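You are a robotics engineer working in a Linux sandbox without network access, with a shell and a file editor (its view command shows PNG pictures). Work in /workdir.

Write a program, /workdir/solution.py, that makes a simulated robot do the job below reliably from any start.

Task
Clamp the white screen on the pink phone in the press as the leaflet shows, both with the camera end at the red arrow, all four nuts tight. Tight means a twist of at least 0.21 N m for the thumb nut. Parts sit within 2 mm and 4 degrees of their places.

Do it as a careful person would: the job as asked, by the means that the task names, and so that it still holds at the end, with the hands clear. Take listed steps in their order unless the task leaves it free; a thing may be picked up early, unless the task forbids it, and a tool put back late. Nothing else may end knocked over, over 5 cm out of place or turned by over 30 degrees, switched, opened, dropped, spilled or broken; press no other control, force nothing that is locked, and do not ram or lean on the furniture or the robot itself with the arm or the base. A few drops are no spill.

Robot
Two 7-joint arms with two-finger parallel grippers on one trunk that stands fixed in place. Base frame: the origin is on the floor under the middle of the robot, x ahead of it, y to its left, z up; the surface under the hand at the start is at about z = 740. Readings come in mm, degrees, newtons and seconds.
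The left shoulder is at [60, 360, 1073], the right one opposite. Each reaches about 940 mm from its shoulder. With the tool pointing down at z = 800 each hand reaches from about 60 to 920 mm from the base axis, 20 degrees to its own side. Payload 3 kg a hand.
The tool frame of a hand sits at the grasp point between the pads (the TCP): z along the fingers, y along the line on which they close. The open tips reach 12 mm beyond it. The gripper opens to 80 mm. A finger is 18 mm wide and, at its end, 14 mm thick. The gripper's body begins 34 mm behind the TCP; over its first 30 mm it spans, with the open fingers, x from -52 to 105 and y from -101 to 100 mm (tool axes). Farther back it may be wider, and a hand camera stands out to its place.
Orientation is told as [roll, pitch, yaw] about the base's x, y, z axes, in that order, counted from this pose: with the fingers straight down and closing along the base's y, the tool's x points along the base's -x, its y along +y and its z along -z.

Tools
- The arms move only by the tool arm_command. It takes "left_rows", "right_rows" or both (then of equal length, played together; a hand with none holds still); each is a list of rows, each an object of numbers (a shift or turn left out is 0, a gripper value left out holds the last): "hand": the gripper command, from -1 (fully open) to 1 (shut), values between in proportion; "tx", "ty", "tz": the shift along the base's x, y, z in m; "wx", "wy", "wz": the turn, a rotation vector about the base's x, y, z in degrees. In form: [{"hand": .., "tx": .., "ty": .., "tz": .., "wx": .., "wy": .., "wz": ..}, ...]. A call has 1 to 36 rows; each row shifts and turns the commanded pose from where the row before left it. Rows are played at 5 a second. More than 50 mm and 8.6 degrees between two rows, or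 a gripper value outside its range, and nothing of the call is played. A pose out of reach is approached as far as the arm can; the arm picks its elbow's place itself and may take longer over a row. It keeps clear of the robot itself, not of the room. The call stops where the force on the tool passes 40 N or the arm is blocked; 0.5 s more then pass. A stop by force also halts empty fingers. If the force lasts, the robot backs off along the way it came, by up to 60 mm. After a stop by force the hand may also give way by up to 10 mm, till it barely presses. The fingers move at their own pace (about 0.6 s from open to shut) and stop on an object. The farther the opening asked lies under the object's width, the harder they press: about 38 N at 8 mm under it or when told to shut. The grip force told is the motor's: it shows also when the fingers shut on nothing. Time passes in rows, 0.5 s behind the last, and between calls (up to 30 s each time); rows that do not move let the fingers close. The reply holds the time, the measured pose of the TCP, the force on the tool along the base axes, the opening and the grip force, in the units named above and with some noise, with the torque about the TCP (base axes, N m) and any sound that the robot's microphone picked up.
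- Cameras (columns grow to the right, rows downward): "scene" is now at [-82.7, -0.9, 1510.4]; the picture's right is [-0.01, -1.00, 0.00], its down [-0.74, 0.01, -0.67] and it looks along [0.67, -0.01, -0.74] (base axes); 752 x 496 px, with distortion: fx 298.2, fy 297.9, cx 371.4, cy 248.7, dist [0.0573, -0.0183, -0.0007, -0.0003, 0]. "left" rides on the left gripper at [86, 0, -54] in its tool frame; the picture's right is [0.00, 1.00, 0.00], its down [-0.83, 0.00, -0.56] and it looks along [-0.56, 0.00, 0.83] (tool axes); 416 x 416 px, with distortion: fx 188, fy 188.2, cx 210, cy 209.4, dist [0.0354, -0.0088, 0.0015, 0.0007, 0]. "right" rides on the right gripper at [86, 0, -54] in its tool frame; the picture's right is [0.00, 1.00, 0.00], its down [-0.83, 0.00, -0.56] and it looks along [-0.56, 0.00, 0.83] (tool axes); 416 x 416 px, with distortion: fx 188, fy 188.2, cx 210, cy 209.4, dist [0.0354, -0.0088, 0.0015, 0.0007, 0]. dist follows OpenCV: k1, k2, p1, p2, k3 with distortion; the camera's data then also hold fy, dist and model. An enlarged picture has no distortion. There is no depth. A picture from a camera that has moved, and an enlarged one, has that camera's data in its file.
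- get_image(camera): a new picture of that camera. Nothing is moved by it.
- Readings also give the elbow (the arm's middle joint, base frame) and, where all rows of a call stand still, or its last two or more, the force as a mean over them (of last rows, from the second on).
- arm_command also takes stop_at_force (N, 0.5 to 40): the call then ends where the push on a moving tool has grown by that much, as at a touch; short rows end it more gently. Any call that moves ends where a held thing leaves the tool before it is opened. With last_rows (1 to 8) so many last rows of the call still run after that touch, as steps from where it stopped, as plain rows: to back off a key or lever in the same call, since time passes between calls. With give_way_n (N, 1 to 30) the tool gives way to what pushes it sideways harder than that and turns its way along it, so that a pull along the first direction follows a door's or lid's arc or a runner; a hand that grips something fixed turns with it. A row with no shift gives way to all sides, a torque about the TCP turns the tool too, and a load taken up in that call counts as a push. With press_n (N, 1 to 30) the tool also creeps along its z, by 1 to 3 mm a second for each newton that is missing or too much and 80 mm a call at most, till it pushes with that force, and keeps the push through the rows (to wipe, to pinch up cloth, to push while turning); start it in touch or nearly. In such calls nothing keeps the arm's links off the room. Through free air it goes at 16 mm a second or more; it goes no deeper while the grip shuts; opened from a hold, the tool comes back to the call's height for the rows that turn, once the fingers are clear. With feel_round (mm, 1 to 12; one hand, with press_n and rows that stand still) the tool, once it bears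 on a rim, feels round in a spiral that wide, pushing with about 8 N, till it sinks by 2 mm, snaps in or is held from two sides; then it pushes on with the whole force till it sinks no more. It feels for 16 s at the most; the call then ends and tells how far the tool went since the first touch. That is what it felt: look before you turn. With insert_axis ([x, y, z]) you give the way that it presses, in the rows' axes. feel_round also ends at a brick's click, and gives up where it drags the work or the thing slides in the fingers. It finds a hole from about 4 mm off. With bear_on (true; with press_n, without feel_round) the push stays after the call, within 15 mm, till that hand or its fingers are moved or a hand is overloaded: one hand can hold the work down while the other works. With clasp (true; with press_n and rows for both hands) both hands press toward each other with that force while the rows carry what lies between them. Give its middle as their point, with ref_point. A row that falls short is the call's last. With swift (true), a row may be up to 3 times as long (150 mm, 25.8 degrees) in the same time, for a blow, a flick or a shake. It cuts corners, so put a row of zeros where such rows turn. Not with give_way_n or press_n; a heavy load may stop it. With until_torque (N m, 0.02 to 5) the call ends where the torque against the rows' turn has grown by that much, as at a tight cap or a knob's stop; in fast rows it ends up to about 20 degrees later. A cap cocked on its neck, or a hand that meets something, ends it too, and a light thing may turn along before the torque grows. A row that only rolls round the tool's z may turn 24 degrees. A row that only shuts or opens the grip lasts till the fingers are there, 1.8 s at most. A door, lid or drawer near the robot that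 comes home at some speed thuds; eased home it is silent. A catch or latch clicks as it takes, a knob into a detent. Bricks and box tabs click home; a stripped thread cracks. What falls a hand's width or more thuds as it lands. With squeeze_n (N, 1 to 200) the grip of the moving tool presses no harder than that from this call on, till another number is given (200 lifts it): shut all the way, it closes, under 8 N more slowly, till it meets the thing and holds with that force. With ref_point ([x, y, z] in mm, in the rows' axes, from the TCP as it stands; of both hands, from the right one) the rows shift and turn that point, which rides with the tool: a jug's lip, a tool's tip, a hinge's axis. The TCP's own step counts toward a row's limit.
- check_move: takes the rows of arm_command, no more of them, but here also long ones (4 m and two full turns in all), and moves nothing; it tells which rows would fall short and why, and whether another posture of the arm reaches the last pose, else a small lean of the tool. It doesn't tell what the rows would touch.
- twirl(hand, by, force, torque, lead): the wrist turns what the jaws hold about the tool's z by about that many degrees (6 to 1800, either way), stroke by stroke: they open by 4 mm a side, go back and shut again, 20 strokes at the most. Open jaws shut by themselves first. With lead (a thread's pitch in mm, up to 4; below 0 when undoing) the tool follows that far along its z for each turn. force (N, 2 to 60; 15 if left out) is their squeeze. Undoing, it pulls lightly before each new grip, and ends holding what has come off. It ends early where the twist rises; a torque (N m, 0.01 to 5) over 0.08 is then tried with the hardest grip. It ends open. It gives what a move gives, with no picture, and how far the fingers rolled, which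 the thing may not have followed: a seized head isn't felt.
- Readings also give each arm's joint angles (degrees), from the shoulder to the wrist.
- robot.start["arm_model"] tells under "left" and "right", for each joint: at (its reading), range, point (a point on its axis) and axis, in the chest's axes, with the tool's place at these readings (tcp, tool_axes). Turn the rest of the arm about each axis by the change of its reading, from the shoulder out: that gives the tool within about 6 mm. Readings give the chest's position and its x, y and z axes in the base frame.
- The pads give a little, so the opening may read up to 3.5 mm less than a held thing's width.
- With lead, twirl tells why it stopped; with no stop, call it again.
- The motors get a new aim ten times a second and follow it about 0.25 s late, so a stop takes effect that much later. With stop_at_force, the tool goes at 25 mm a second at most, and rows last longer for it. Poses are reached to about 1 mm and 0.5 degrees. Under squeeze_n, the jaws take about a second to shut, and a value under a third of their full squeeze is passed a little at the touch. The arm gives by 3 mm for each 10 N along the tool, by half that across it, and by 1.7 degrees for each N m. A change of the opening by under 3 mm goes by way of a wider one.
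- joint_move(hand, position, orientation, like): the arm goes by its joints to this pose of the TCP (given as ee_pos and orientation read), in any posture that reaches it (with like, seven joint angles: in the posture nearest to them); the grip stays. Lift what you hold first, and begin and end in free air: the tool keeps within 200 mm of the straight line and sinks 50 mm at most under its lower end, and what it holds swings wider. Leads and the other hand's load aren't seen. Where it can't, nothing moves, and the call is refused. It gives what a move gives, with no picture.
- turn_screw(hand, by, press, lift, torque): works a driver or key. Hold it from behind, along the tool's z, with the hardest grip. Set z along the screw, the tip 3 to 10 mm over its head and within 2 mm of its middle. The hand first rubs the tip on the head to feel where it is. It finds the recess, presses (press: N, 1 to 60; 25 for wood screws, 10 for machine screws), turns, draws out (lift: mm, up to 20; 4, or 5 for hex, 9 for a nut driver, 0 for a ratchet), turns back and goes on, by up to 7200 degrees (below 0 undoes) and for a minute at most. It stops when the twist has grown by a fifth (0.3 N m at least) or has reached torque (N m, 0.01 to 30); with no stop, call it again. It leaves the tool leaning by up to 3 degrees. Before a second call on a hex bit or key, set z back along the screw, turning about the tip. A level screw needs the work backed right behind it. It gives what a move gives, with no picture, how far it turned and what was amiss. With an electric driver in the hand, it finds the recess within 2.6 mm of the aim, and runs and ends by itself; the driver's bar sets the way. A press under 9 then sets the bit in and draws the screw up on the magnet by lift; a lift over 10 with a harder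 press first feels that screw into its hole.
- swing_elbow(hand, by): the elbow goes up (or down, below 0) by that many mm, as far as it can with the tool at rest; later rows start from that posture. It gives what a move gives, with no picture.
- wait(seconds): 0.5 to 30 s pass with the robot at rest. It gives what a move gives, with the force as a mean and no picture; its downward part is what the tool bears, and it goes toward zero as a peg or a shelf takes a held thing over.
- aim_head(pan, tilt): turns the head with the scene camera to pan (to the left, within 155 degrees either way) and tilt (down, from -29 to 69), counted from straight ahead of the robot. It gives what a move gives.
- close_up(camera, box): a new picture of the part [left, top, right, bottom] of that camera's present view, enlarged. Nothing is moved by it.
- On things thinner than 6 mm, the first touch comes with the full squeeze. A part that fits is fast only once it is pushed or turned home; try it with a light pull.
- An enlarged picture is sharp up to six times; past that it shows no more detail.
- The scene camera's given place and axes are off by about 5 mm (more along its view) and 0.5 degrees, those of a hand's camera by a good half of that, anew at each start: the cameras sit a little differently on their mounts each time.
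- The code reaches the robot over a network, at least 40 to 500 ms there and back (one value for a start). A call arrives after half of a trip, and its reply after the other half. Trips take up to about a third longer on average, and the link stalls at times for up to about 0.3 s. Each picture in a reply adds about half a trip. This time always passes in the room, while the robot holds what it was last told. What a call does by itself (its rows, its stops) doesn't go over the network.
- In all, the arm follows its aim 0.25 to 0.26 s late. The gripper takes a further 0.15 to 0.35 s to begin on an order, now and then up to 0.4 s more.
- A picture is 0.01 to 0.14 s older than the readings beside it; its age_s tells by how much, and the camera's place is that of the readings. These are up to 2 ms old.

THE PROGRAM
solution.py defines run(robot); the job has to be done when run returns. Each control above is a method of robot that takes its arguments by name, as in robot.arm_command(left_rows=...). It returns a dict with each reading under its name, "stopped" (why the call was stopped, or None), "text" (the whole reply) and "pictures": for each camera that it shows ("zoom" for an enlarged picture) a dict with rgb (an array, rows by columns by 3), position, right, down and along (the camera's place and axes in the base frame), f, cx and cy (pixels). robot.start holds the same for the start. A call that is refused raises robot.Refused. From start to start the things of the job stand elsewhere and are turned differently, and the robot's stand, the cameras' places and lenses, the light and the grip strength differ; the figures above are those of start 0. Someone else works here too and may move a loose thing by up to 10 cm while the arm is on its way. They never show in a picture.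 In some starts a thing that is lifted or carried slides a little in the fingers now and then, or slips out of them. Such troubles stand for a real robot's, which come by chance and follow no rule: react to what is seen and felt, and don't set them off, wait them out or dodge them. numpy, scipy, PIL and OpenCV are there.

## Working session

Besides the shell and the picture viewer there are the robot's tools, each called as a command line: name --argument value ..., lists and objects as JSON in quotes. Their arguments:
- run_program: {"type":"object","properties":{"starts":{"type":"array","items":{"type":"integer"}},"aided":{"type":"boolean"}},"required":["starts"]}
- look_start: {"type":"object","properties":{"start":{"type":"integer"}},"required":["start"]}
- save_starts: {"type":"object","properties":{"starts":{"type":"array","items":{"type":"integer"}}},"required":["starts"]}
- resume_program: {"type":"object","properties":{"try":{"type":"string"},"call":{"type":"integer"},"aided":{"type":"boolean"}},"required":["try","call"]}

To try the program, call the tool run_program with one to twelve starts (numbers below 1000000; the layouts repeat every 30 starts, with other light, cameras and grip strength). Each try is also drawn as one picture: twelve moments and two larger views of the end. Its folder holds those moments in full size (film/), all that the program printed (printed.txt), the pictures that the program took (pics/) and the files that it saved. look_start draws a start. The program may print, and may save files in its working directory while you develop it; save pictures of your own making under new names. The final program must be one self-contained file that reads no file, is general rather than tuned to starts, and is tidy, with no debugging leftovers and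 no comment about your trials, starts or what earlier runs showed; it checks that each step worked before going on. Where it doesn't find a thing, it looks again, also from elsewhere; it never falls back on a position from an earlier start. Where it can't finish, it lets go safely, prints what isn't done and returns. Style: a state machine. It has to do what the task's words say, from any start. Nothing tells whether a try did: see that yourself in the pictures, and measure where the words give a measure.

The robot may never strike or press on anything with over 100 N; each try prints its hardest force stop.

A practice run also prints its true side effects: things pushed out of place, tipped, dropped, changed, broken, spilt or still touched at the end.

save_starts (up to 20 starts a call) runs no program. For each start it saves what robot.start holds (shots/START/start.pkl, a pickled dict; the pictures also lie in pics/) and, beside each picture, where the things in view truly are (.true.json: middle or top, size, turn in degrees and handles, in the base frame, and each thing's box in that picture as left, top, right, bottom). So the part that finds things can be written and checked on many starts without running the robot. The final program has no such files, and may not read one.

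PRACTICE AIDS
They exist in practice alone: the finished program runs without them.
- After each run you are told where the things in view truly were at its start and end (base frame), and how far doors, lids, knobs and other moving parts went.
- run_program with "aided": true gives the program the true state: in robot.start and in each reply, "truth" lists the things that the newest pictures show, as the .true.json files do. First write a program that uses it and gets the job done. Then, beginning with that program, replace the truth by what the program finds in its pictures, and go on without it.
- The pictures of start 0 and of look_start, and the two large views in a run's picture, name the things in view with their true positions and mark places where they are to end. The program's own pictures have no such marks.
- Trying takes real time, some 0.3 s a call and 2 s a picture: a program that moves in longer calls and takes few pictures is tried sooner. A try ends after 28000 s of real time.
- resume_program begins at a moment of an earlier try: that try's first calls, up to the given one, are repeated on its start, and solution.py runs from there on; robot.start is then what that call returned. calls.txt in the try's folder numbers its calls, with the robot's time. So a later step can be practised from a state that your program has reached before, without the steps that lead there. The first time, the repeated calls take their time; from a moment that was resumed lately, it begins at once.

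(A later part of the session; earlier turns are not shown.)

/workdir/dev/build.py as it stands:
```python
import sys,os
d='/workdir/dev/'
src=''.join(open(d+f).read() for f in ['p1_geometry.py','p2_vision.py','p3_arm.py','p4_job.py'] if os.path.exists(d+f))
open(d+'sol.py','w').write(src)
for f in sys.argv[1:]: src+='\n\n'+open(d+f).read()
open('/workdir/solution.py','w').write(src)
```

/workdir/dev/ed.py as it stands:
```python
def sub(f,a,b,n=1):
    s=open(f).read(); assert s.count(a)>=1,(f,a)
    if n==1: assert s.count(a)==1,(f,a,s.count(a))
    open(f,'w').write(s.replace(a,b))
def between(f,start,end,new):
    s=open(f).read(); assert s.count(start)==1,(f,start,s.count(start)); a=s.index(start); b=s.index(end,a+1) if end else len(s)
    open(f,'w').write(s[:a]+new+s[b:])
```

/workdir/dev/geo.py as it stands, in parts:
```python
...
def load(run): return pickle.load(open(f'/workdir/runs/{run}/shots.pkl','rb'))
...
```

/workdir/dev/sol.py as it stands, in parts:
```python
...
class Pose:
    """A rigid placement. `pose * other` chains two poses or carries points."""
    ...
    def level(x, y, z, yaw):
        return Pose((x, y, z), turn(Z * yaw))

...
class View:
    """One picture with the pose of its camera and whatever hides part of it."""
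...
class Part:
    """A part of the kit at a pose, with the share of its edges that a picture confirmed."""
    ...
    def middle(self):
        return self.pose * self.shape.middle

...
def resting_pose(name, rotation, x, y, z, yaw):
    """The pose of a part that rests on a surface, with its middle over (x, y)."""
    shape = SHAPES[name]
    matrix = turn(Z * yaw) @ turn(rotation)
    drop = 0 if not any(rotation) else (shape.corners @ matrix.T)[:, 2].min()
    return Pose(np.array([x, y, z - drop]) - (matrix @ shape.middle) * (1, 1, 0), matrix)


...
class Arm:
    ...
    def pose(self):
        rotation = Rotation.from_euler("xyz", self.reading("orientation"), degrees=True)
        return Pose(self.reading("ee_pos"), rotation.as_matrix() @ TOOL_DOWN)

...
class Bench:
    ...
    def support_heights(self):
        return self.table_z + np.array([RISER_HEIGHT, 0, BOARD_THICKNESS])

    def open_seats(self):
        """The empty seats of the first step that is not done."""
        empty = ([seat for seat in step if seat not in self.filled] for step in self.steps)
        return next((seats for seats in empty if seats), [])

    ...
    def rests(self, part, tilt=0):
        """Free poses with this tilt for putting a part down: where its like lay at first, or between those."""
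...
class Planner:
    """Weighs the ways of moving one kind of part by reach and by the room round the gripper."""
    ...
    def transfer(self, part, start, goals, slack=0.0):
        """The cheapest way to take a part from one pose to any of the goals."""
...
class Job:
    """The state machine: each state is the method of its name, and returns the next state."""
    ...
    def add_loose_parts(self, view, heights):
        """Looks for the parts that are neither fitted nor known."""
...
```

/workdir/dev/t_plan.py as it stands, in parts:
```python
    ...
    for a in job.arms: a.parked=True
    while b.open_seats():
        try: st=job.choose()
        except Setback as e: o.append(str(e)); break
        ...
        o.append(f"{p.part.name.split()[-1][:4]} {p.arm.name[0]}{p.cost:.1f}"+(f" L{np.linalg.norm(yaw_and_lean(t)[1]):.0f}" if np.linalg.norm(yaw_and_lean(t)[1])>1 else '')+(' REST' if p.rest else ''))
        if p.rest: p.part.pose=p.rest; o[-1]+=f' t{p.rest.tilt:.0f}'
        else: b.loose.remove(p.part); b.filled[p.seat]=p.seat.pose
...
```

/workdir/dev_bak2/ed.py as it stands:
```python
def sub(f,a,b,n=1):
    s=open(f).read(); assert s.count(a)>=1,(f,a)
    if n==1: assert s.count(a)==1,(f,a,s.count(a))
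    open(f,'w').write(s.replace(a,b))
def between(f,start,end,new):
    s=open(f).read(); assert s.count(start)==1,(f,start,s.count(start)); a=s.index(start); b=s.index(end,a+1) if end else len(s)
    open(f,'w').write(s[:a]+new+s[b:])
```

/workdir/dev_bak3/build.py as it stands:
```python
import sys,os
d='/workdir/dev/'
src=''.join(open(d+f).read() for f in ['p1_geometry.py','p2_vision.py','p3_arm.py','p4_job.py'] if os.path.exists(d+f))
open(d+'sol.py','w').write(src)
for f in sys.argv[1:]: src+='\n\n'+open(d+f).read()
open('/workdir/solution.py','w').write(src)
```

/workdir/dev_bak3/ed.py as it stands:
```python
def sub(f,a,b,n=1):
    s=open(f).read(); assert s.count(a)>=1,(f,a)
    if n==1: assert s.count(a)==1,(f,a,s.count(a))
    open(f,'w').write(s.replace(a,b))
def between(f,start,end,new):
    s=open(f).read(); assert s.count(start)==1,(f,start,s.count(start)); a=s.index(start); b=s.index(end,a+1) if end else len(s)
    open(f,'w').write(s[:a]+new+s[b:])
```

```bash
cd /workdir/dev; cat p2_vision.py
```

```text
# --------------------------------------------------------------------------- pictures

class View:
    """One picture with the pose of its camera and whatever hides part of it."""

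    def __init__(self, picture, pose=None, hidden_by=(), grey=None):
        axes = np.array([picture["right"], picture["down"], picture["along"]], float).T
        self.pose = pose or Pose(picture["position"], Rotation.from_matrix(axes).as_matrix())
        self.hidden_by = list(hidden_by)
        self.rgb = cv2.GaussianBlur(np.asarray(picture["rgb"], np.float32), (0, 0), 0.8)
        self.size = np.array(self.rgb.shape[1::-1])
        self.focal = np.array([picture["f"], picture.get("fy", picture["f"])], float)
        self.centre = np.array([picture["cx"], picture["cy"]], float)
        self.distortion = np.array(picture.get("dist", np.zeros(5)), float)
        self.grey = self.commonest_grey() if grey is None else grey

    def project(self, points, pose=None):
        local = (pose or self.pose).inverse() * points
        flat = local[..., :2] / np.maximum(local[..., 2:], 1.0)
        if self.distortion.any():
            k1, k2, p1, p2 = self.distortion[:4]
            x, y = flat[..., 0], flat[..., 1]
            r2 = np.minimum(x * x + y * y, 3.0)
            gain = 1 + k1 * r2 + k2 * r2 * r2
            flat = np.stack([x * gain + 2 * p1 * x * y + p2 * (r2 + 2 * x * x),
                             y * gain + 2 * p2 * x * y + p1 * (r2 + 2 * y * y)], axis=-1)
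        return self.centre + self.focal * flat

    def on_plane(self, pixel, z):
        matrix = np.array([[self.focal[0], 0, self.centre[0]], [0, self.focal[1], self.centre[1]], [0, 0, 1]])
        flat = cv2.undistortPoints(np.array([[pixel]], float), matrix, self.distortion)[0, 0]
        ray = self.pose.R @ np.append(flat, 1)
        return self.pose.p + ray * (z - self.pose.p[2]) / min(ray[2], -1e-3)

    def pixels_per_mm(self, point):
        return self.focal[0] / max(1.0, (point - self.pose.p) @ self.pose.R[:, 2])

    def inside(self, pixels, margin=2):
        return ((pixels > margin) & (pixels < self.size - 1 - margin)).all(axis=-1)

    def sees(self, points):
        free = self.inside(self.project(points))
        for solid in self.hidden_by:
            free &= solid.first_hit(self.pose.p, points, grown=1.0) > 1
        return free

    def sample(self, pixels):
        where = [pixels[..., 1], pixels[..., 0]]
        return np.stack([map_coordinates(self.rgb[..., c], where, order=1, mode="nearest")
                         for c in range(3)], axis=-1)

    def colours(self, points):
        """The colours of those of the points that are in sight."""
        return self.sample(self.project(points[self.sees(points)]))

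    def commonest_grey(self):
        """The colour of neutral grey in this picture, taken from the table and the press."""
        pixels = self.rgb[::4, ::4].reshape(-1, 3) + 1
        spread = np.ptp(pixels, axis=1) / pixels.max(axis=1)
        plain = pixels[(spread <= max(0.25, np.quantile(spread, 0.1))) & (pixels.min(axis=1) > 50)]
        return np.median(plain if len(plain) else pixels, axis=0)


def yellowness(rgb):
    return 0.4 * rgb[..., 0] + 0.6 * rgb[..., 1] - rgb[..., 2]


def patch(x_range, y_range, z, step=1.0):
    x, y = np.meshgrid(np.arange(x_range[0], x_range[1] + 1e-6, step),
                       np.arange(y_range[0], y_range[1] + 1e-6, step))
    return np.stack([x, y, np.full_like(x, z)], axis=-1).reshape(-1, 3).astype(float)


# --------------------------------------------------------------------------- fitting shapes

class EdgeProbe:
    """Short lines across the edges of a shape, where a view would show them at a pose."""

    STEP = 0.5

    def __init__(self, view, shape, pose, reach_mm):
        self.view = view
        self.tolerance = 0.7 if shape.yellow else 0.45
        eye = pose.inverse() * view.pose.p
        sight = unit(eye - shape.points)
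        facing_a, facing_b = ((sight * face).sum(axis=1) > 0.02 for face in (shape.face_a, shape.face_b))
        outward = unit(np.cross(shape.tangents, sight))
        outward *= np.where((outward * (shape.face_a + shape.face_b)).sum(axis=1) < 0, -1, 1)[:, None]
        usable = (facing_a ^ facing_b) if shape.yellow else (facing_a | facing_b)
        for solid in shape.solids:
            if shape.yellow:
                usable &= np.isinf(solid.first_hit(eye, shape.points + 0.4 * outward))
            else:
                usable &= solid.first_hit(eye, shape.points, grown=0.3) > 0.97
        usable &= view.sees(pose * shape.points)
        self.points = shape.points[usable]
        self.lengthwise = np.abs(shape.tangents[usable, 0]) > 0.7
        self.pixels = view.project(pose * self.points)
        along = unit(view.project(pose * (self.points + 0.2 * shape.tangents[usable])) - self.pixels)
        across = view.project(pose * (self.points + 0.2 * outward[usable])) - self.pixels
        self.normals = unit(across - along * (across * along).sum(axis=1, keepdims=True))
        self.scale = view.pixels_per_mm(pose * shape.middle)
        self.half = int(max(2.0, max(reach_mm, 1.1 * self.tolerance) * self.scale) / self.STEP) + 1
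        offsets = np.arange(-self.half - 2, self.half + 3) * self.STEP
        lines = self.pixels[:, None] + offsets[:, None] * self.normals[:, None]
        colour = np.mean([view.sample(lines + k * along[:, None]) for k in (-1.2, 0, 1.2)], axis=0)
        inner, outer = colour[:, :-4], colour[:, 4:]
        step = yellowness(inner - outer).clip(0) if shape.yellow else np.linalg.norm(inner - outer, axis=2)
        self.strength = step / (0.05 * (inner + outer).mean(axis=2) + 5)

    def shift(self, pose, camera=None):
        """How far, in pixels, each point lies along its line when the shape is at this pose."""
        return ((self.view.project(pose * self.points, camera) - self.pixels) * self.normals).sum(axis=1)

    def find(self):
        """Notes where each line crosses its best edge, and whether there is one."""
        offsets = np.arange(-self.half, self.half + 1)
        weighted = self.strength * np.exp(-0.7 * (offsets / self.half) ** 2)
        best = np.clip(weighted.argmax(axis=1), 1, 2 * self.half - 1)
        before, peak, after = (self.strength[np.arange(len(best)), best + k] for k in (-1, 0, 1))
        fraction = np.clip(0.5 * (before - after) / np.minimum(before - 2 * peak + after, -1e-6), -1, 1)
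        self.found = (best - self.half + fraction) * self.STEP
        self.good = (peak > 0.6) & (peak >= np.maximum(before, after) * 0.97)
        return self

    def errors(self, pose, camera=None):
        return ((self.shift(pose, camera) - self.found) / self.scale)[self.good]

    def agrees(self, pose):
        return self.good & (np.abs(self.shift(pose) - self.found) < max(self.tolerance * self.scale, 1.2))


def twisted(pose, pivot, twist):
    """The pose shifted by twist[:3] and turned by twist[3:] about the pivot."""
    rotation = turn(twist[3:])
    return Pose(pivot + twist[:3] + rotation @ (pose.p - pivot), rotation @ pose.R)


def freedoms(shift=(0, 0, 0), rotation=(0, 0, 0), axes=np.eye(3)):
    """The twists by which a pose may be wrong: so many mm along, and degrees about, three axes."""
    rows = [np.append(axes[:, i] * size, np.zeros(3)) for i, size in enumerate(shift) if size]
    rows += [np.append(np.zeros(3), axes[:, i] * size) for i, size in enumerate(rotation) if size]
    return np.array(rows)


def search_pose(views, shape, pose, free):
    """The pose within three freedoms at which the shape's edges lie on most edges in the views."""
    pivot = pose * shape.middle
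    steps = np.linspace(-1, 1, 21)
    grid = np.array(list(itertools.product(steps, repeat=len(free))), np.float32)
    sizes = np.linalg.norm(free[:, :3], axis=1) + np.radians(np.linalg.norm(free[:, 3:], axis=1)) * shape.radius
    votes = -0.5 * (grid ** 2).sum(axis=1)
    for view in views:
        probe = EdgeProbe(view, shape, pose, sizes.sum())
        if not len(probe.points):
            continue
        slopes = np.array([probe.shift(twisted(pose, pivot, 0.1 * twist)) * 10 for twist in free], np.float32)
        slack = max(1, round(0.05 * sizes.max() * probe.scale / probe.STEP))
        support = maximum_filter1d(np.tanh(0.6 * probe.strength), 2 * slack + 1, axis=1)
        index = np.clip(np.rint(grid @ slopes / probe.STEP).astype(int) + probe.half, 0, 2 * probe.half)
        votes = votes + support[np.arange(len(support)), index].sum(axis=1)
    return twisted(pose, pivot, grid[votes.argmax()] @ free)


def refine_pose(views, shape, pose, free, reaches=(1.5, 0.8, 0.5)):
    """The nearby pose that fits the edges best, and the share of the edges that agree with it."""
    start, pivot = pose, pose * shape.middle
    amounts = np.zeros(len(free))
    for reach in reaches:
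        probes = [EdgeProbe(view, shape, pose, reach).find() for view in views]
        if sum(probe.good.sum() for probe in probes) < 10:
            return pose, 0.0

        def residuals(trial):
            moved = twisted(start, pivot, trial @ free)
            return np.concatenate([probe.errors(moved) for probe in probes] + [0.15 * trial])

        amounts = least_squares(residuals, amounts, loss="soft_l1", f_scale=0.15).x
        pose = twisted(start, pivot, amounts @ free)
    agreeing = np.concatenate([probe.agrees(pose) for probe in probes])
    lengthwise = np.concatenate([probe.lengthwise for probe in probes])
    shares = [(agreeing[group].sum() + agreeing.mean()) / (group.sum() + 1) for group in (lengthwise, ~lengthwise)]
    return pose, math.sqrt(shares[0] * shares[1])


def fit_pose(views, shape, pose, wide, fine=None):
    """Searches within the wide freedoms, then refines with the fine ones added."""
    pose = search_pose(views, shape, pose, wide)
    pose = search_pose(views, shape, pose, 0.25 * wide)
    return refine_pose(views, shape, pose, wide if fine is None else np.vstack([wide, fine]))


def on_table(shift, yaw):
    return freedoms((shift, shift, 0), (0, 0, yaw))


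# --------------------------------------------------------------------------- finding things

HALF_TURN = Pose.level(0, 0, 0, 180)
FLAT_BONUS = 0.15

# The turns after which a part looks much the same, though it would not fit its seat.
LOOKALIKES = {
    "corner stop": [Pose.level(0, 0, 0, yaw) for yaw in (90, 180, 270)],
    "thumb nut": [Pose((0, 0, 14), turn(X * 180))],
}


@dataclass(eq=False)
class Part:
    """A part of the kit at a pose, with the share of its edges that a picture confirmed."""
    name: str
    pose: Pose
    quality: float = 0.0

    @property
    def shape(self):
        return SHAPES[self.name]

    @property
    def middle(self):
        return self.pose * self.shape.middle

    @property
    def heights(self):
        return (self.pose * self.shape.corners)[:, 2]

    @property
    def toppled(self):
        return self.pose.tilt > 45

    def gap_to(self, other):
        return float(np.linalg.norm((self.middle - other.middle)[:2]))


def colour_classes(rgb, grey):
    """For each colour of the kit, which of these pixels have it."""
    balanced = rgb / grey + 0.02
    red, green, blue = np.moveaxis(balanced, -1, 0)
    most, least = balanced.max(axis=-1), balanced.min(axis=-1)
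    return {
        "blue": (blue > 1.9 * red) & (blue > 1.2 * green) & (blue > 0.4),
        "red": (red > 1.7 * np.maximum(green, blue)) & (blue > 0.7 * green) & (red > 0.4),
        "pink": (red > 1.15 * green) & (blue > 1.05 * green) & (blue > 0.55 * red) & (red > 0.45),
        "yellow": (blue < 0.58 * green) & (green > 0.62 * red) & (green < 1.1 * red) & (red > 0.3),
        "green": green > 1.25 * red,
        "dark": most < 0.62,
        "light": (least > 0.68) & (most < 1.3 * least),
    }


def colour_share(view, points, colour):
    """The share of the visible points that have this colour, or None if too few are in sight."""
    colours = view.colours(points)
    return float(colour_classes(colours, view.grey)[colour].mean()) if len(colours) > 0.3 * len(points) else None


def face_match(view, part):
    """How well the worst of the visible fields of a flat part's face has its colour."""
    top = part.shape.high[2]
    shares = [colour_share(view, part.pose * patch((x - half_x, x + half_x), (y - half_y, y + half_y), top), colour)
              for colour, half_x, half_y, x, y in FACES[part.name]]
    return min((share for share in shares if share is not None), default=0.0)


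def find_figures(view, plane, reach, figures, yaws=range(-90, 90, 3)):
    """The likeliest poses of each figure (rectangles, fields) in a plane, near that plane's origin."""
    cell = 2.0
    count = int(reach / cell)
    axis = np.arange(-count, count + 1) * cell
    grid = np.stack(np.meshgrid(axis, axis, [0], indexing="ij"), axis=-1)[:, :, 0]
    candidates = [[] for _ in figures]

    def mean_over(image, half_x, half_y, x, y):
        means = cv2.blur(image, (int(2 * half_y / cell) | 1, int(2 * half_x / cell) | 1))
        return np.roll(means, (-round(x / cell), -round(y / cell)), (0, 1))

    pixels = view.project(plane * grid).astype(np.float32)
    top = cv2.remap(view.rgb, pixels[..., 0], pixels[..., 1], cv2.INTER_LINEAR, borderMode=cv2.BORDER_REPLICATE)
    classes = colour_classes(top, view.grey)
    colours = {field[0] for _, fields in figures for field in fields}
    for yaw in yaws:
        def upright(image):
            matrix = cv2.getRotationMatrix2D((count, count), -yaw, 1)
            return cv2.warpAffine(image.astype(np.float32), matrix, top.shape[:2], borderMode=cv2.BORDER_REPLICATE)
        image, masks = upright(top), {colour: upright(classes[colour]) for colour in colours}
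        level = cv2.transform(image, np.full((1, 3), 0.1)) + 12
        steps = [np.sqrt(cv2.transform(cv2.Sobel(image, -1, k, 1 - k, ksize=1) ** 2, np.ones((1, 3)))) / level
                 for k in (0, 1)]
        ends, flanks = (cv2.dilate(np.tanh(1.5 * np.maximum(0, steps[k] - steps[1 - k])),
                                   np.ones((3, 1) if k == 0 else (1, 3))) for k in (0, 1))
        for found, (rectangles, fields) in zip(candidates, figures):
            cues = [mean_over(masks[colour], *field) for colour, *field in fields]
            for (half_x, half_y, x, y), sign in itertools.product(rectangles, (1, -1)):
                cues.append(mean_over(ends, 0, 0.85 * half_y, x + sign * half_x, y))
                cues.append(mean_over(flanks, 0.85 * half_x, 0, x, y + sign * half_y))
            score = np.exp(np.mean(np.log(np.maximum(cues, 0.002)), axis=0))
            peaks = np.argwhere((score == cv2.dilate(score, np.ones((9, 9)))) & (score > 0.3))
            found += [(score[i, j], plane * Pose.level(0, 0, 0, yaw) * Pose((axis[i], axis[j], 0)))
                      for i, j in peaks]
    results = []
    for found in candidates:
        kept = []
        for score, pose in sorted(found, key=lambda candidate: -candidate[0])[:400]:
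            if len(kept) < 6 and all(pose.gap_to(other) > 16 for _, other in kept):
< truncated lines 306-348 >
..._sockets:
        height = 0.0
        figure = ([(95, 65, 0, 0)] + [(10.25, 10.25, x, y) for x, y in empty_sockets],
                  [("yellow", 7, 7, x, y) for x, y in SOCKETS if (x, y) not in empty_sockets])
    else:
        height = STOP_TOP
        figure = ([], [("yellow", 7, 7, x * 1.03, y * 1.06) for x, y in SOCKETS])
    shape = press_shape(empty_sockets)
    yaws = range(0, 360 if 0 < len(empty_sockets) < len(SOCKETS) else 180, 3)
    fits = []
    for _, pose in find_figures(view, Pose(centre + height * Z), reach, [figure], yaws)[0]:
        for turned in (pose, pose * HALF_TURN):
            turned, quality = fit_pose([view], shape, turned.at_height(centre[2]), on_table(8, 4))
            if quality > 0.4 and (colour_share(view, turned * patch((83, 87), (-3, 3), 0), "red") or 0) > 0.4:
                fits.append((quality, turned))
    return max(fits, key=lambda fit: fit[0], default=(0, None))[1]


def find_leaflet(view, press):
    """The pose of the leaflet behind the press, known by its ruled grid of drawings, or None."""
    rules = np.vstack([on_leaflet(np.linspace(-195, 195, 14), up) for up in LEAFLET_ROWS]
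                      + [on_leaflet(across, np.linspace(105, 260, 8)) for across in LEAFLET_COLUMNS])
    drawings = np.vstack([on_leaflet(np.array([-152, -50, 50, 152]) + aside, up)
                          for up in (135, 222) for aside in (-15, 0, 15)]
                         + [on_leaflet(np.array([45, 10, -95, -130, -155]), 48)])
    grey = view.rgb.mean(axis=2)
    paper = cv2.morphologyEx(grey, cv2.MORPH_CLOSE, np.ones((5, 5)))
    line = np.minimum((paper - grey) / (paper + 5), 0.06) / 0.06

    def contrast(read):
        lanes = np.quantile(read(paper, rules), 0.2, axis=1)
        return (lanes - read(grey, drawings).mean(axis=1)) / (lanes + 30)

    def best(around, reach, step, yaws, score):
        places = patch((-reach[0], reach[0]), (-reach[1], reach[1]), 0, step) + around
        scored = []
        for yaw in yaws:
            def read(image, points):
                pixels = view.project(points @ turn(Z * yaw).T + places[:, None]).astype(np.float32)
                return cv2.remap(image, pixels[..., 0], pixels[..., 1], cv2.INTER_LINEAR,
                                 borderMode=cv2.BORDER_REPLICATE)
            scores = score(read)
            scored.append((scores.max(), yaw, *places[scores.argmax()]))
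        value, yaw, x, y, z = max(scored)
        return value, Pose.level(x, y, z, yaw)

    def ruled(read):
        return read(line, rules).mean(axis=1) + contrast(read)

    _, pose = best(press.p + (210, 0, -PRESS_THICKNESS), (150, 240), 10, np.arange(-27, 28, 3), contrast)
    _, pose = best(pose.p, (30, 16), 2, pose.yaw + np.arange(-8, 8.1, 1), ruled)
    value, pose = best(pose.p, (3, 3), 0.5, pose.yaw + np.arange(-1, 1.1, 0.25), ruled)
    return pose if value > 0.8 else None


# The faces that a small part can rest on, as turns from upright.
RESTING_TURNS = {
    "corner stop": [(0, 0, 0), (90, 0, 0), (-90, 0, 0), (0, 90, 0), (0, -90, 0), (180, 0, 0), (74.5, -74.5, 0)],
    "thumb nut": [(0, 0, 0), (90, 0, 0), (180, 0, 0)],
}


def resting_pose(name, rotation, x, y, z, yaw):
    """The pose of a part that rests on a surface, with its middle over (x, y)."""
    shape = SHAPES[name]
    matrix = turn(Z * yaw) @ turn(rotation)
    drop = 0 if not any(rotation) else (shape.corners @ matrix.T)[:, 2].min()
    return Pose(np.array([x, y, z - drop]) - (matrix @ shape.middle) * (1, 1, 0), matrix)


def silhouette(view, shape, pose, origin, size):
    mask = np.zeros(size[::-1], np.uint8)
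    for solid in shape.solids:
        hull = cv2.convexHull(np.rint((view.project(pose * solid.corners) - origin) * 16).astype(np.int32))
        cv2.fillConvexPoly(mask, hull, 1, shift=4)
    return mask


def match_small_part(view, mask, pixel, z, fallen):
    """The stop or nut whose silhouette explains the yellow round this pixel best."""
    place = view.on_plane(pixel, z + 12)
    scale = view.pixels_per_mm(place)
    half, slack = int(30 * scale) + 4, int(16 * scale)
    padded = cv2.copyMakeBorder(mask, *[half + slack] * 4, cv2.BORDER_CONSTANT).astype(np.float32)
    column, row = np.rint(pixel).astype(int)
    window = padded[row:row + 2 * (half + slack) + 1, column:column + 2 * (half + slack) + 1]
    rim = np.ones((2 * max(1, round(2 * scale)) + 1,) * 2, np.uint8)
    matches = []
    for name, rotations in RESTING_TURNS.items():
        for rotation in rotations if fallen else rotations[:1]:
            span = 360 if name == "corner stop" or rotation[0] == 90 else 30
            for yaw in range(0, span, 15):
                pose = resting_pose(name, rotation, place[0], place[1], z, yaw)
                body = silhouette(view, SHAPES[name], pose, (column - half, row - half), (2 * half + 1,) * 2)
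                ring = cv2.dilate(body, rim) - body
                template = (body / max(1, body.sum()) - 0.4 * ring / max(1, ring.sum())).astype(np.float32)
                _, score, _, offset = cv2.minMaxLoc(cv2.matchTemplate(window, template, cv2.TM_CCORR))
                shift = view.on_plane(np.add(pixel, offset) - slack, z + 12) - place
                matches.append((score, len(matches), name, pose.moved(shift)))
    parts = []
    for score, _, name, pose in sorted(matches, reverse=True)[:8]:
        if score > 0.65:
            pose, quality = refine_pose([view], SHAPES[name], pose, on_table(4, 15), (2.5, 1.5, 0.8, 0.5))
            parts.append(Part(name, pose, quality))
    return max(parts, key=lambda part: part.quality - 0.12 * part.toppled, default=None)


def find_small_parts(view, z, wanted, known=(), fallen=False):
    """The stops and nuts in a view, other than the known ones, where wanted(place) holds."""
    def cover(part):
        margin = 2 * round(1 + 2 * view.pixels_per_mm(part.middle)) + 1
        return cv2.dilate(silhouette(view, part.shape, part.pose, (0, 0), tuple(view.size)), np.ones((margin, margin)))

    mask = colour_classes(view.rgb, view.grey)["yellow"].astype(np.uint8)
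    unexplained = mask.copy()
    for part in known:
        unexplained[cover(part) > 0] = 0
    parts = []
    for _ in range(40):
        filled = cv2.morphologyEx(unexplained, cv2.MORPH_CLOSE, np.ones((3, 3), np.uint8))
        count, labels, stats, centres = cv2.connectedComponentsWithStats(filled)
        blobs = []
        for i in range(1, count):
            place = view.on_plane(centres[i], z + 12)
            area = stats[i, cv2.CC_STAT_AREA] / view.pixels_per_mm(place) ** 2
            if 220 < area < 7000 and wanted(place):
                blobs.append((area, i))
        if not blobs:
            break
        area, i = min(blobs)
        blob = (labels == i).astype(np.uint8)
        pixel = centres[i] if area < 1100 else cv2.minMaxLoc(cv2.distanceTransform(blob, cv2.DIST_L2, 3))[3]
        part = match_small_part(view, mask, np.array(pixel, float), z, fallen)
        if part and part.quality > 0.45 and all(part.gap_to(other) > 15 for other in [*parts, *known]):
            parts.append(part)
            blob = cover(part)
        unexplained[blob > 0] = 0
    return parts


def is_in_place(view, part):
    """Whether the scene camera still shows a part at its pose."""
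    pose, quality = refine_pose([view], part.shape, part.pose, on_table(3, 2), (3, 1.5, 0.8, 0.5))
    return (quality > 0.45 and pose.gap_to(part.pose) < 5
            and (part.name in SMALL_PARTS or face_match(view, Part(part.name, pose)) > 0.4))


def laid_flat(part, heights):
    """The nearest pose in which a part would rest on a surface at one of these heights."""
    downs = [part.pose.R @ turn(rotation).T @ -Z for rotation in RESTING_TURNS.get(part.name, [(0, 0, 0)])]
    down = min(downs, key=lambda direction: direction[2])
    slant = unit(np.cross(down, -Z)) * angle_between(down, -Z)
    level = Part(part.name, twisted(part.pose, part.middle, np.append(np.zeros(3), slant)))
    underside = level.heights.min() if level.toppled else level.pose.p[2]
    return level.pose.moved(-Z * min(underside - np.array(heights), key=abs))


def in_sight(views, part):
    """Whether enough of a part at this pose would show in one of the views to tell that it is there."""
    return max(view.sees(part.pose * part.shape.points).mean() for view in views) > 0.35


def told_from_lookalikes(views, part):
    """The part as it is, or turned the way that the views clearly show it."""
    others = [Part(part.name, *fit_pose(views, part.shape, part.pose * change, on_table(3, 6)))
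              for change in LOOKALIKES.get(part.name, ())]
    return max([part, *others], key=lambda fit: fit.quality + 0.05 * (fit is part))


def measure_part(views, part, heights, doubt):
    """A part that lies within so many mm of its supposed pose, measured from close by.

    If it is near one of the surfaces, it is taken to lie flat on it, unless the views clearly show otherwise.
    """
    wide = on_table(doubt, doubt * min(3.0, 50 / part.shape.radius))
    free = Part(part.name, *fit_pose(views, part.shape, part.pose, wide, freedoms((0, 0, 2), (4, 4, 0))))
    flat = [Part(part.name, *fit_pose(views, part.shape, pose, wide))
            for start in (part, free) for pose in [laid_flat(start, heights)]
            if np.linalg.norm(pose * part.shape.middle - start.middle) < 6]
    best = max([*flat, free], key=lambda fit: fit.quality * in_sight(views, fit) - FLAT_BONUS * (fit is free))
    return told_from_lookalikes(views, best)


def slanted_guesses(views, name, place, floor):
    """Poses round a place, at any slant, at which a flat part's colours and outline suit the views best.

    Random poses are bred with one another for a number of rounds.
    """
    shape, random = SHAPES[name], np.random.default_rng(0)
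    half_x, half_y, half_z = shape.high - shape.middle
    fields = [(colour, patch((x - 0.9 * along, x + 0.9 * along), (-across, across), half_z, max(across, 6.0)))
              for colour, along, across, x, _ in FACES[name]]
    rim = np.array([(x, side * half_y, 0, 0, side, 0) for x in np.linspace(-50, 50, 7) for side in (1, -1)]
                   + [(side * half_x, y * half_y, 0, side, 0, 0) for y in (-0.6, 0, 0.6) for side in (1, -1)])
    points = np.vstack([rim[:, :3] - 2.5 * rim[:, 3:], rim[:, :3] + 2.5 * rim[:, 3:]] + [field for _, field in fields])
    ends = np.cumsum([len(rim), len(rim)] + [len(field) for _, field in fields])[:-1]

    def suitability(values):
        rotations = Rotation.from_euler("xyz", values[:, 3:], degrees=True).as_matrix()
        placed = points @ rotations.transpose(0, 2, 1) + values[:, None, :3]
        scores = -1.0 * (placed[..., 2].min(axis=1) < floor - 3)
        for view in views:
            pixels = view.project(placed).astype(np.float32)
            inner, outer, *seen = np.split(cv2.remap(view.rgb, pixels, None, cv2.INTER_LINEAR), ends, axis=1)
            edges = np.tanh(3 * np.linalg.norm(inner - outer, axis=2) / ((inner + outer).mean(axis=2) + 20))
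            shares = [colour_classes(rgb, view.grey)[colour].mean(axis=1) for (colour, _), rgb in zip(fields, seen)]
            scores += (0.3 + edges.mean(axis=1)) * np.mean(shares, axis=0) * view.inside(pixels).mean(axis=1)
        return scores

    middle = np.array([place[0], place[1], floor + 28, 0, 0, 0])
    spread = np.array([120, 120, 26, 85, 35, 90])
    values = middle + spread * random.uniform(-1, 1, (30000, 6))
    families = []
    for index in np.argsort(-suitability(values))[:2000]:
        if len(families) < 30 and all(np.abs((values[index] - other) / spread).max() > 0.3 for other in families):
            families.append(values[index])
    families = np.array(families)
    for size in np.geomspace(1, 0.08, 24):
        steps = random.normal(size=(len(families), 120, 6)) * size * np.array([10, 10, 10, 18, 10, 10])
        steps[:, 0] = 0
        young = families[:, None] + steps
        scores = suitability(young.reshape(-1, 6)).reshape(len(families), -1)
        families = young[np.arange(len(families)), scores.argmax(axis=1)]
    families[:, 3:5] = wrap(families[:, 3:5], 180)
    return [Pose(best[:3], Rotation.from_euler("xyz", best[3:], degrees=True).as_matrix()) * Pose(-shape.middle)
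            for best in families[np.argsort(-scores.max(axis=1))[:4]]]


def locate_part(views, name, place, heights, guesses, known, wanted):
    """A part of this name, other than the known ones, from two close views of a place; or None.

    It is sought on surfaces at the given heights, and at the guessed poses.
    """
    shape = SHAPES[name]
    guesses = list(guesses)
    for view, z in itertools.product(views, heights):
        if name in SMALL_PARTS:
            small = [part for part in known if part.name in SMALL_PARTS]
            guesses += [part.pose for part in find_small_parts(view, z, wanted, small, True) if part.name == name]
        else:
            figure = ([(62, shape.high[1], 0, 0)], FACES[name])
            found = find_figures(view, Pose((place[0], place[1], z + shape.high[2])), 190, [figure])[0]
            guesses += [pose.at_height(z) for _, pose in found[:2]]
    if name not in SMALL_PARTS:
        guesses += slanted_guesses(views, name, place, min(heights))
    if name in ("phone", "screen"):
        guesses += [pose * HALF_TURN for pose in guesses]
    elif name == "thumb nut":
        guesses += [pose * change for pose in guesses for change in LOOKALIKES[name]]
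    scored = []
    for pose in guesses:
        free = Part(name, *refine_pose(views, shape, pose, freedoms((8, 8, 8), (8, 8, 8)), (8, 5, 3, 1.5, 0.8, 0.5)))
        flat = [Part(name, *refine_pose(views, shape, laid_flat(start, heights), on_table(4, 8), (4, 2, 0.8, 0.5)))
                for start in (Part(name, pose), free)]
        scored += [(part.quality - FLAT_BONUS * (part is free) - 0.12 * part.toppled, part) for part in (*flat, free)
                   if part.quality > 0.6 and part.heights.min() > min(heights) - 2.5 and in_sight(views, part)
                   and all(part.gap_to(other) > 15 for other in known if other.name == name)
                   and (name in SMALL_PARTS or max(face_match(view, part) for view in views) > 0.5)]
    return max(scored, key=lambda pair: pair[0], default=(0, None))[1]


def measure_in_hand(view, shape, tool, held):
    """A held part's pose in the tool's frame: it may have slid along the pads or swung between them."""
    fine = freedoms((0, 0.5, 0), (0.5, 0, 0.7), tool.R)
    best = fit_pose([view], shape, tool * held, freedoms((4, 0, 2.5), (0, 5, 0), tool.R), fine)
    for swing in (0, 25, -25, 50, -50):
        if swing == 0 or best[1] < 0.5:
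            guess = tool * twisted(held, 8 * Z, np.append(5 * Z, swing * Y))
            fit = fit_pose([view], shape, guess, freedoms((6, 0, 6), (0, 15, 0), tool.R), fine)
            best = fit if fit[1] > best[1] + 0.03 else best
    return tool.inverse() * best[0], best[1]
```

```bash
cd /workdir/dev; python3 build.py dbg.py; time python3 t_plan.py "range(4)"; time python3 t_plan.py "range(4)" 5
```

```text
0 11 stop r0.7|stop r0.0|stop l0.7|stop l0.6|pad l4.0|phon l3.5|scre l3.8|pad l5.2|plat r5.2 L10|bar r3.9 L10|bar r6.2 L13|nut r0.5|nut r0.4|nut r1.5|nut r3.1
1 12 stop l0.7|stop l0.0|stop r0.7|stop r0.3|pad l4.1|phon l2.9|scre l3.2|pad l3.5|plat r4.9 L10|bar r3.6 L10|bar r7.7 L18|nut r0.4|nut r0.6|nut r0.9|nut r4.7 L14
2 12 stop l0.7|stop l0.8|stop r1.2|stop r2.2 L10|pad l4.9|phon l3.7|scre l4.0|pad r4.3|plat r2.7|bar r2.8|bar r4.4|nut r0.3|nut r0.4|nut r2.0|nut l4.1 L7
3 9 stop r0.7|stop l0.8|stop l1.5|stop r5.5 L14|pad l4.1|phon l2.9|scre l3.2|pad l3.3|plat l4.7|bar r4.3 L10|bar r3.9 L10|nut r0.4|nut r0.4|nut r0.8|nut l1.0
Still running in the background as job /tmp/bash_jobs.1000/938179b19d76 (pid 7073).
real	1m38.145s
user	1m46.911s
sys	0m3.423s
```

```bash
cat /tmp/bash_jobs.1000/938179b19d76/stdout | tail -n +5; ps aux | grep t_plan | head -3
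```

```text
agent     7103  0.0  0.0   4320  2660 ?        S    05:17   0:00 grep t_plan
```

```bash
kill -- -$(cat /tmp/bash_jobs.1000/938179b19d76/pid); cd /workdir/dev; python3 - <<'E'
from ed import sub
sub('t_plan.py',"    while b.open_seats():\n","    while b.open_seats() and len(o)<24:\n        t1=time.time()\n")
sub('t_plan.py',"        if p.rest: p.part","        if time.time()-t1>4: o[-1]+=f' ({time.time()-t1:.0f}s)'\n        if p.rest: p.part")
E
(timeout 280 python3 -u t_plan.py "range(2)" 5 > /tmp/a.txt 2>&1 &) ; timeout 280 python3 -u t_plan.py "range(2,4)" 5 > /tmp/b.txt 2>&1; sleep 5; cat /tmp/a.txt /tmp/b.txt
```

```text
corner stop (180, 0, 0) [513.   5. 755.]
thumb nut (180, 0, 0) [562. -30. 747.]
corner stop (0, -90, 0) [628. -64. 750.]
thumb nut (180, 0, 0) [540.  27. 747.]
```

```bash
cd /workdir/dev; python3 - <<'E'
from ed import sub
sub('t_plan.py',"        if p.rest: p.part","        if len(sys.argv)>3: print(o[-1],p.part.pose.tilt,p.rest and p.rest.tilt)\n        if p.rest: p.part")
E
(timeout 100 python3 -u t_plan.py "[0]" 5 v > /tmp/a.txt 2>&1 &) ; timeout 100 python3 -u t_plan.py "[2]" 5 v > /tmp/b.txt 2>&1; sleep 2; cat /tmp/a.txt /tmp/b.txt; diff dev_bak3/p4_job.py p4_job.py 2>/dev/null | head -0; grep -n "def best_plan" -A22 ../dev_bak3/p4_job.py;  grep -n "def placing" -A14 ../dev_bak3/p4_job.py
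```

```text
corner stop (180, 0, 0) [513.   5. 755.]
thumb nut (180, 0, 0) [562. -30. 747.]
stop l0.7 0.0 None
stop r0.7 0.0 None
stop r0.0 0.0 None
stop r22.3 L44 REST (47s) 180.0 90.0
stop r11.6 L44 REST (6s) 90.0 0.0
stop l1.2 0.0 None
pad l4.0 0.0 None
phon l3.5 0.0 None
scre l3.8 0.0 None
pad l5.2 0.0 None
plat r5.2 L10 0.0 None
bar r3.9 L10 0.0 None
bar r6.2 L13 0.0 None
nut r0.3 0.0 None
nut r0.6 0.0 None
nut r1.7 0.0 None
corner stop (0, -90, 0) [628. -64. 750.]
thumb nut (180, 0, 0) [540.  27. 747.]
stop l0.7 0.0 None
stop l0.8 0.0 None
stop r2.9 L10 0.0 None
stop r15.0 L50 REST 90.0 0.0
stop r0.0 0.0 None
pad l4.9 0.0 None
phon l3.7 0.0 None
scre l4.0 0.0 None
pad r4.3 0.0 None
plat r2.7 0.0 None
bar r2.8 0.0 None
bar r4.4 0.0 None
nut r2.8 L7 0.0 None
nut r0.3 0.0 None
nut r0.4 0.0 None
nut r15.2 REST (70s) 180.0 180.0
364:    def best_plan(self, parts, seats):
365-        """The next move: to a seat, else to a rest from which the fewest further moves are needed; or None."""
366-        upright = [part for part in parts if not part.toppled]
367-        if upright and (plan := self.direct(upright, seats)):
368-            return plan
369-        seated = [goal for seat in seats for goal in self.seat_goals(seat)]
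370-        for tilt, part in itertools.product((0, 90, 180), parts):
371-            goals, slack = (self.bench.rests(part, tilt - 90), RELEASE_TILT) if tilt else (seated, 0.0)
372-            if plan := self.by_way_of(part, self.bench.rests(part, tilt), goals, slack):
373-                return plan
374-        return None
375-
376-
377-# --------------------------------------------------------------------------- the job
378-
379-THREAD_PITCH = 1.25
380-NUT_LEAD_IN = 6.0
381-NUT_GRIP_HEIGHT = 14.5
382-CARRY_STEP = 25.0
383-STROKE = 280.0
384-SNUG_TORQUE = 0.13
385-TIGHT_TORQUE = 0.30
386-
315:    def placing(self, arm, held, goals, part, slack=0.0, limit=math.inf):
316-        """The cheapest of the goals for a part that is held so: its cost and the goal, or None."""
317-        goals = [goal for goal in goals if angle_between(goal.R[2] @ held.R.T, -Z) < max(TOPPLED_PITCHES) + slack]
318-        tools = [tool_for(self.name, held, goal, slack) for goal in goals]
319-        opening, best = opening_round(self.name, held), (limit, None)
320-        for cost, i in sorted((self.arm_cost(arm, tool), i) for i, tool in enumerate(tools)):
321-            if cost < best[0] and (cost := cost + self.room_cost(tools[i], opening, part)) < best[0]:
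322-                best = (cost, goals[i])
323-        return best
324-
325-    def seat_goals(self, seat):
326-        return [self.bench.press * seat.pose * likeness for likeness in likenesses(self.name)]
327-
328-    def transfer(self, part, start, goals, slack=0.0):
329-        """The cheapest way to take a part from one pose to any of the goals."""
```

```bash
cd /workdir/dev; cat > t_nut.py <<'E'
import sys,time,json,geo,sol,pickle
from sol import *
class R: pass
PRESS_AT={0:(715,-20,879,-42,-10),1:(677,30,853,-4,-11.7),2:(723,-14,873,45,-1.5),3:(673,32,846,11,3.3),4:(623,37,798,98,-7.2),5:(616,-122,764,-192,-2),6:(669,-81,823,-82,-2.8),7:(667,-82,804,-67,-11),8:(712,-64,881,-123,-10),9:(618,-16,740,-3,-.5)}
def setup(s):
    r=R(); r.start=pickle.load(open(f'/workdir/shots/{s}/start.pkl','rb')); job=Job(r); b=job.bench
    v=View(geo.load(f'007_start{s}')[1]); x,y,lx,ly,lyaw=PRESS_AT[s]
    b.press=Pose.level(x,y,754,-90); b.leaflet=Pose.level(lx,ly,740,lyaw)
    job.add_loose_parts(v,b.support_heights[:1]); b.homes=[Part(p.name,p.pose) for p in b.loose]
    for a in job.arms: a.parked=True
    return job,b
def fill_until(b,name,left=1):
    while not (b.open_seats()[0].name==name and len(b.open_seats())==left):
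        seat=b.open_seats()[0]; b.filled[seat]=seat.pose
        b.loose.remove(next(p for p in b.loose if p.name==seat.name))
if __name__=='__main__':
    job,b=setup(2); fill_until(b,'thumb nut'); p=b.loose[0]; print(p.middle)
    p.pose=resting_pose('thumb nut',(180,0,0),*p.middle[:2],740,10)
    pl=Planner(b,job.arms,'thumb nut')
    t=time.time(); print(len(pl.pickings(p,p.pose)),time.time()-t)
    r90=b.rests(p,90); r0=b.rests(p,0); print(len(r90),len(r0),time.time()-t)
    c=[pl.transfer(p,p.pose,[r],pl.slack).cost for r in r90[:16]]; print(np.round(c,1),time.time()-t)
    print(len(pl.pickings(p,r90[0])))
    c=[pl.transfer(p,r,r0,pl.slack).cost for r in r90[:16]]; print(np.round(c,1),time.time()-t)
E
python3 t_nut.py; grep -n "def find_pickings" -B3 -A16 ../dev_bak3/p4_job.py; grep -n "^def grips" -A32 ../dev_bak3/p4_job.py; grep -n "RELEASE_TILT\|TOPPLED" ../dev_bak3/p4_job.py
```

```text
[512.07727441 -87.86771335 747.        ]
810 1.5521914958953857
56 56 1.7033333778381348
[17.5 17.5 17.6 18.2  inf  inf  inf 17.6 17.5 17.5 17.6 18.1  inf  inf
  inf 17.6] 3.0423789024353027
500
[inf inf inf inf inf inf inf inf inf inf inf inf inf inf inf inf] 59.48392176628113
300-    def pose_cost(self, arm, tool, opening, part=None):
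301-        return self.arm_cost(arm, tool) + self.room_cost(tool, opening, part)
302-
303:    def find_pickings(self, part, start):
304-        """The ways to take a part from a pose, cheapest first: cost, arm, grip and how it is then held."""
305-        ways, lying = [], Part(self.name, start)
306-        for doubt, tool in grips(lying):
307-            arms = [arm for arm in self.arms if arm.reaches(tool)]
308-            opening = opening_round(self.name, tool.inverse() * start)
309-            if arms and (cost := doubt + self.room_cost(tool, opening, part)) < math.inf:
310-                held = as_held(lying, tool)
311-                ways += [(cost + self.arm_cost(arm, tool) + 0.7 * arm.parked, arm, start.inverse() * tool, held)
312-                         for arm in arms]
313-        return sorted(ways, key=lambda way: way[0])
314-
315-    def placing(self, arm, held, goals, part, slack=0.0, limit=math.inf):
316-        """The cheapest of the goals for a part that is held so: its cost and the goal, or None."""
317-        goals = [goal for goal in goals if angle_between(goal.R[2] @ held.R.T, -Z) < max(TOPPLED_PITCHES) + slack]
318-        tools = [tool_for(self.name, held, goal, slack) for goal in goals]
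319-        opening, best = opening_round(self.name, held), (limit, None)
186:def grips(part):
187-    """The poses of the tool at which the fingers can shut on a part, each with what speaks against it."""
188-    handle = HANDLES[part.name]
189-    for i, axis in enumerate(handle.axes + handle.spare_axes * part.toppled):
190-        across = part.pose.R @ axis
191-        slope = 90 - angle_between(across, Z)
192-        facing = tool_pose(*part.middle, math.degrees(math.atan2(across[1], across[0])) - 90)
193-        squaring = -float(np.clip(slope, -16, 16))
194-        if abs(slope) > 35:
195-            continue
196-        if part.toppled:
197-            for pitch, (aside, up) in itertools.product(TOPPLED_PITCHES, TOPPLED_OFFSETS):
198-                tool = facing * Pose(R=turn(X * squaring)) * Pose((aside, 0, -up), turn(Y * pitch))
199-                yield (aside ** 2 + up ** 2) / 25 + abs(slope) / 10 + 2 * (i >= len(handle.axes)), tool
200-            continue
201-        rolls = handle.rolls + (squaring,) * (abs(slope) > 4)
202-        for pitch, roll, bite in itertools.product(handle.pitches, rolls, handle.bites):
203-            tool = facing * Pose(-Z * part.shape.middle[2], turn(Y * pitch) @ turn(X * roll))
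204-            least_bite = bite - abs(across @ tool.R[:, 2]) * np.ptp(part.shape.corners @ axis) / 2
205-            if least_bite > 2:
206-                yield (handle.bites[0] - least_bite) / 2, tool * Pose(Z * (bite - FINGER_TIP))
207-
208-
209-def gripped_axis(name, held):
210-    return max(HANDLES[name].axes + HANDLES[name].spare_axes, key=lambda axis: axis @ held.R[1])
211-
212-
213-def gripped_width(name, held):
214-    return float(np.ptp(SHAPES[name].corners @ gripped_axis(name, held)))
215-
216-
217-def opening_round(name, held):
218-    return round(gripped_width(name, held) + 2 * FINGER_PLAY)
180:TOPPLED_PITCHES = (0, 44, -44, 50, -50)
181:TOPPLED_OFFSETS = list(itertools.product((0, 3.5, -3.5, 6.5, -6.5, 9.5, -9.5), (3.5, 6.5, 9.5, 12.0)))
183:RELEASE_TILT = 16.0
197:            for pitch, (aside, up) in itertools.product(TOPPLED_PITCHES, TOPPLED_OFFSETS):
317:        goals = [goal for goal in goals if angle_between(goal.R[2] @ held.R.T, -Z) < max(TOPPLED_PITCHES) + slack]
357:        firsts = [self.transfer(part, part.pose, [rest], RELEASE_TILT) for rest in rests]
371:            goals, slack = (self.bench.rests(part, tilt - 90), RELEASE_TILT) if tilt else (seated, 0.0)
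744:        rests = (planner.placing(arm, self.held, rests, part, RELEASE_TILT)[1] for rests in choices)
746:        tool = tool_for(part.name, self.held, rest, RELEASE_TILT)
```

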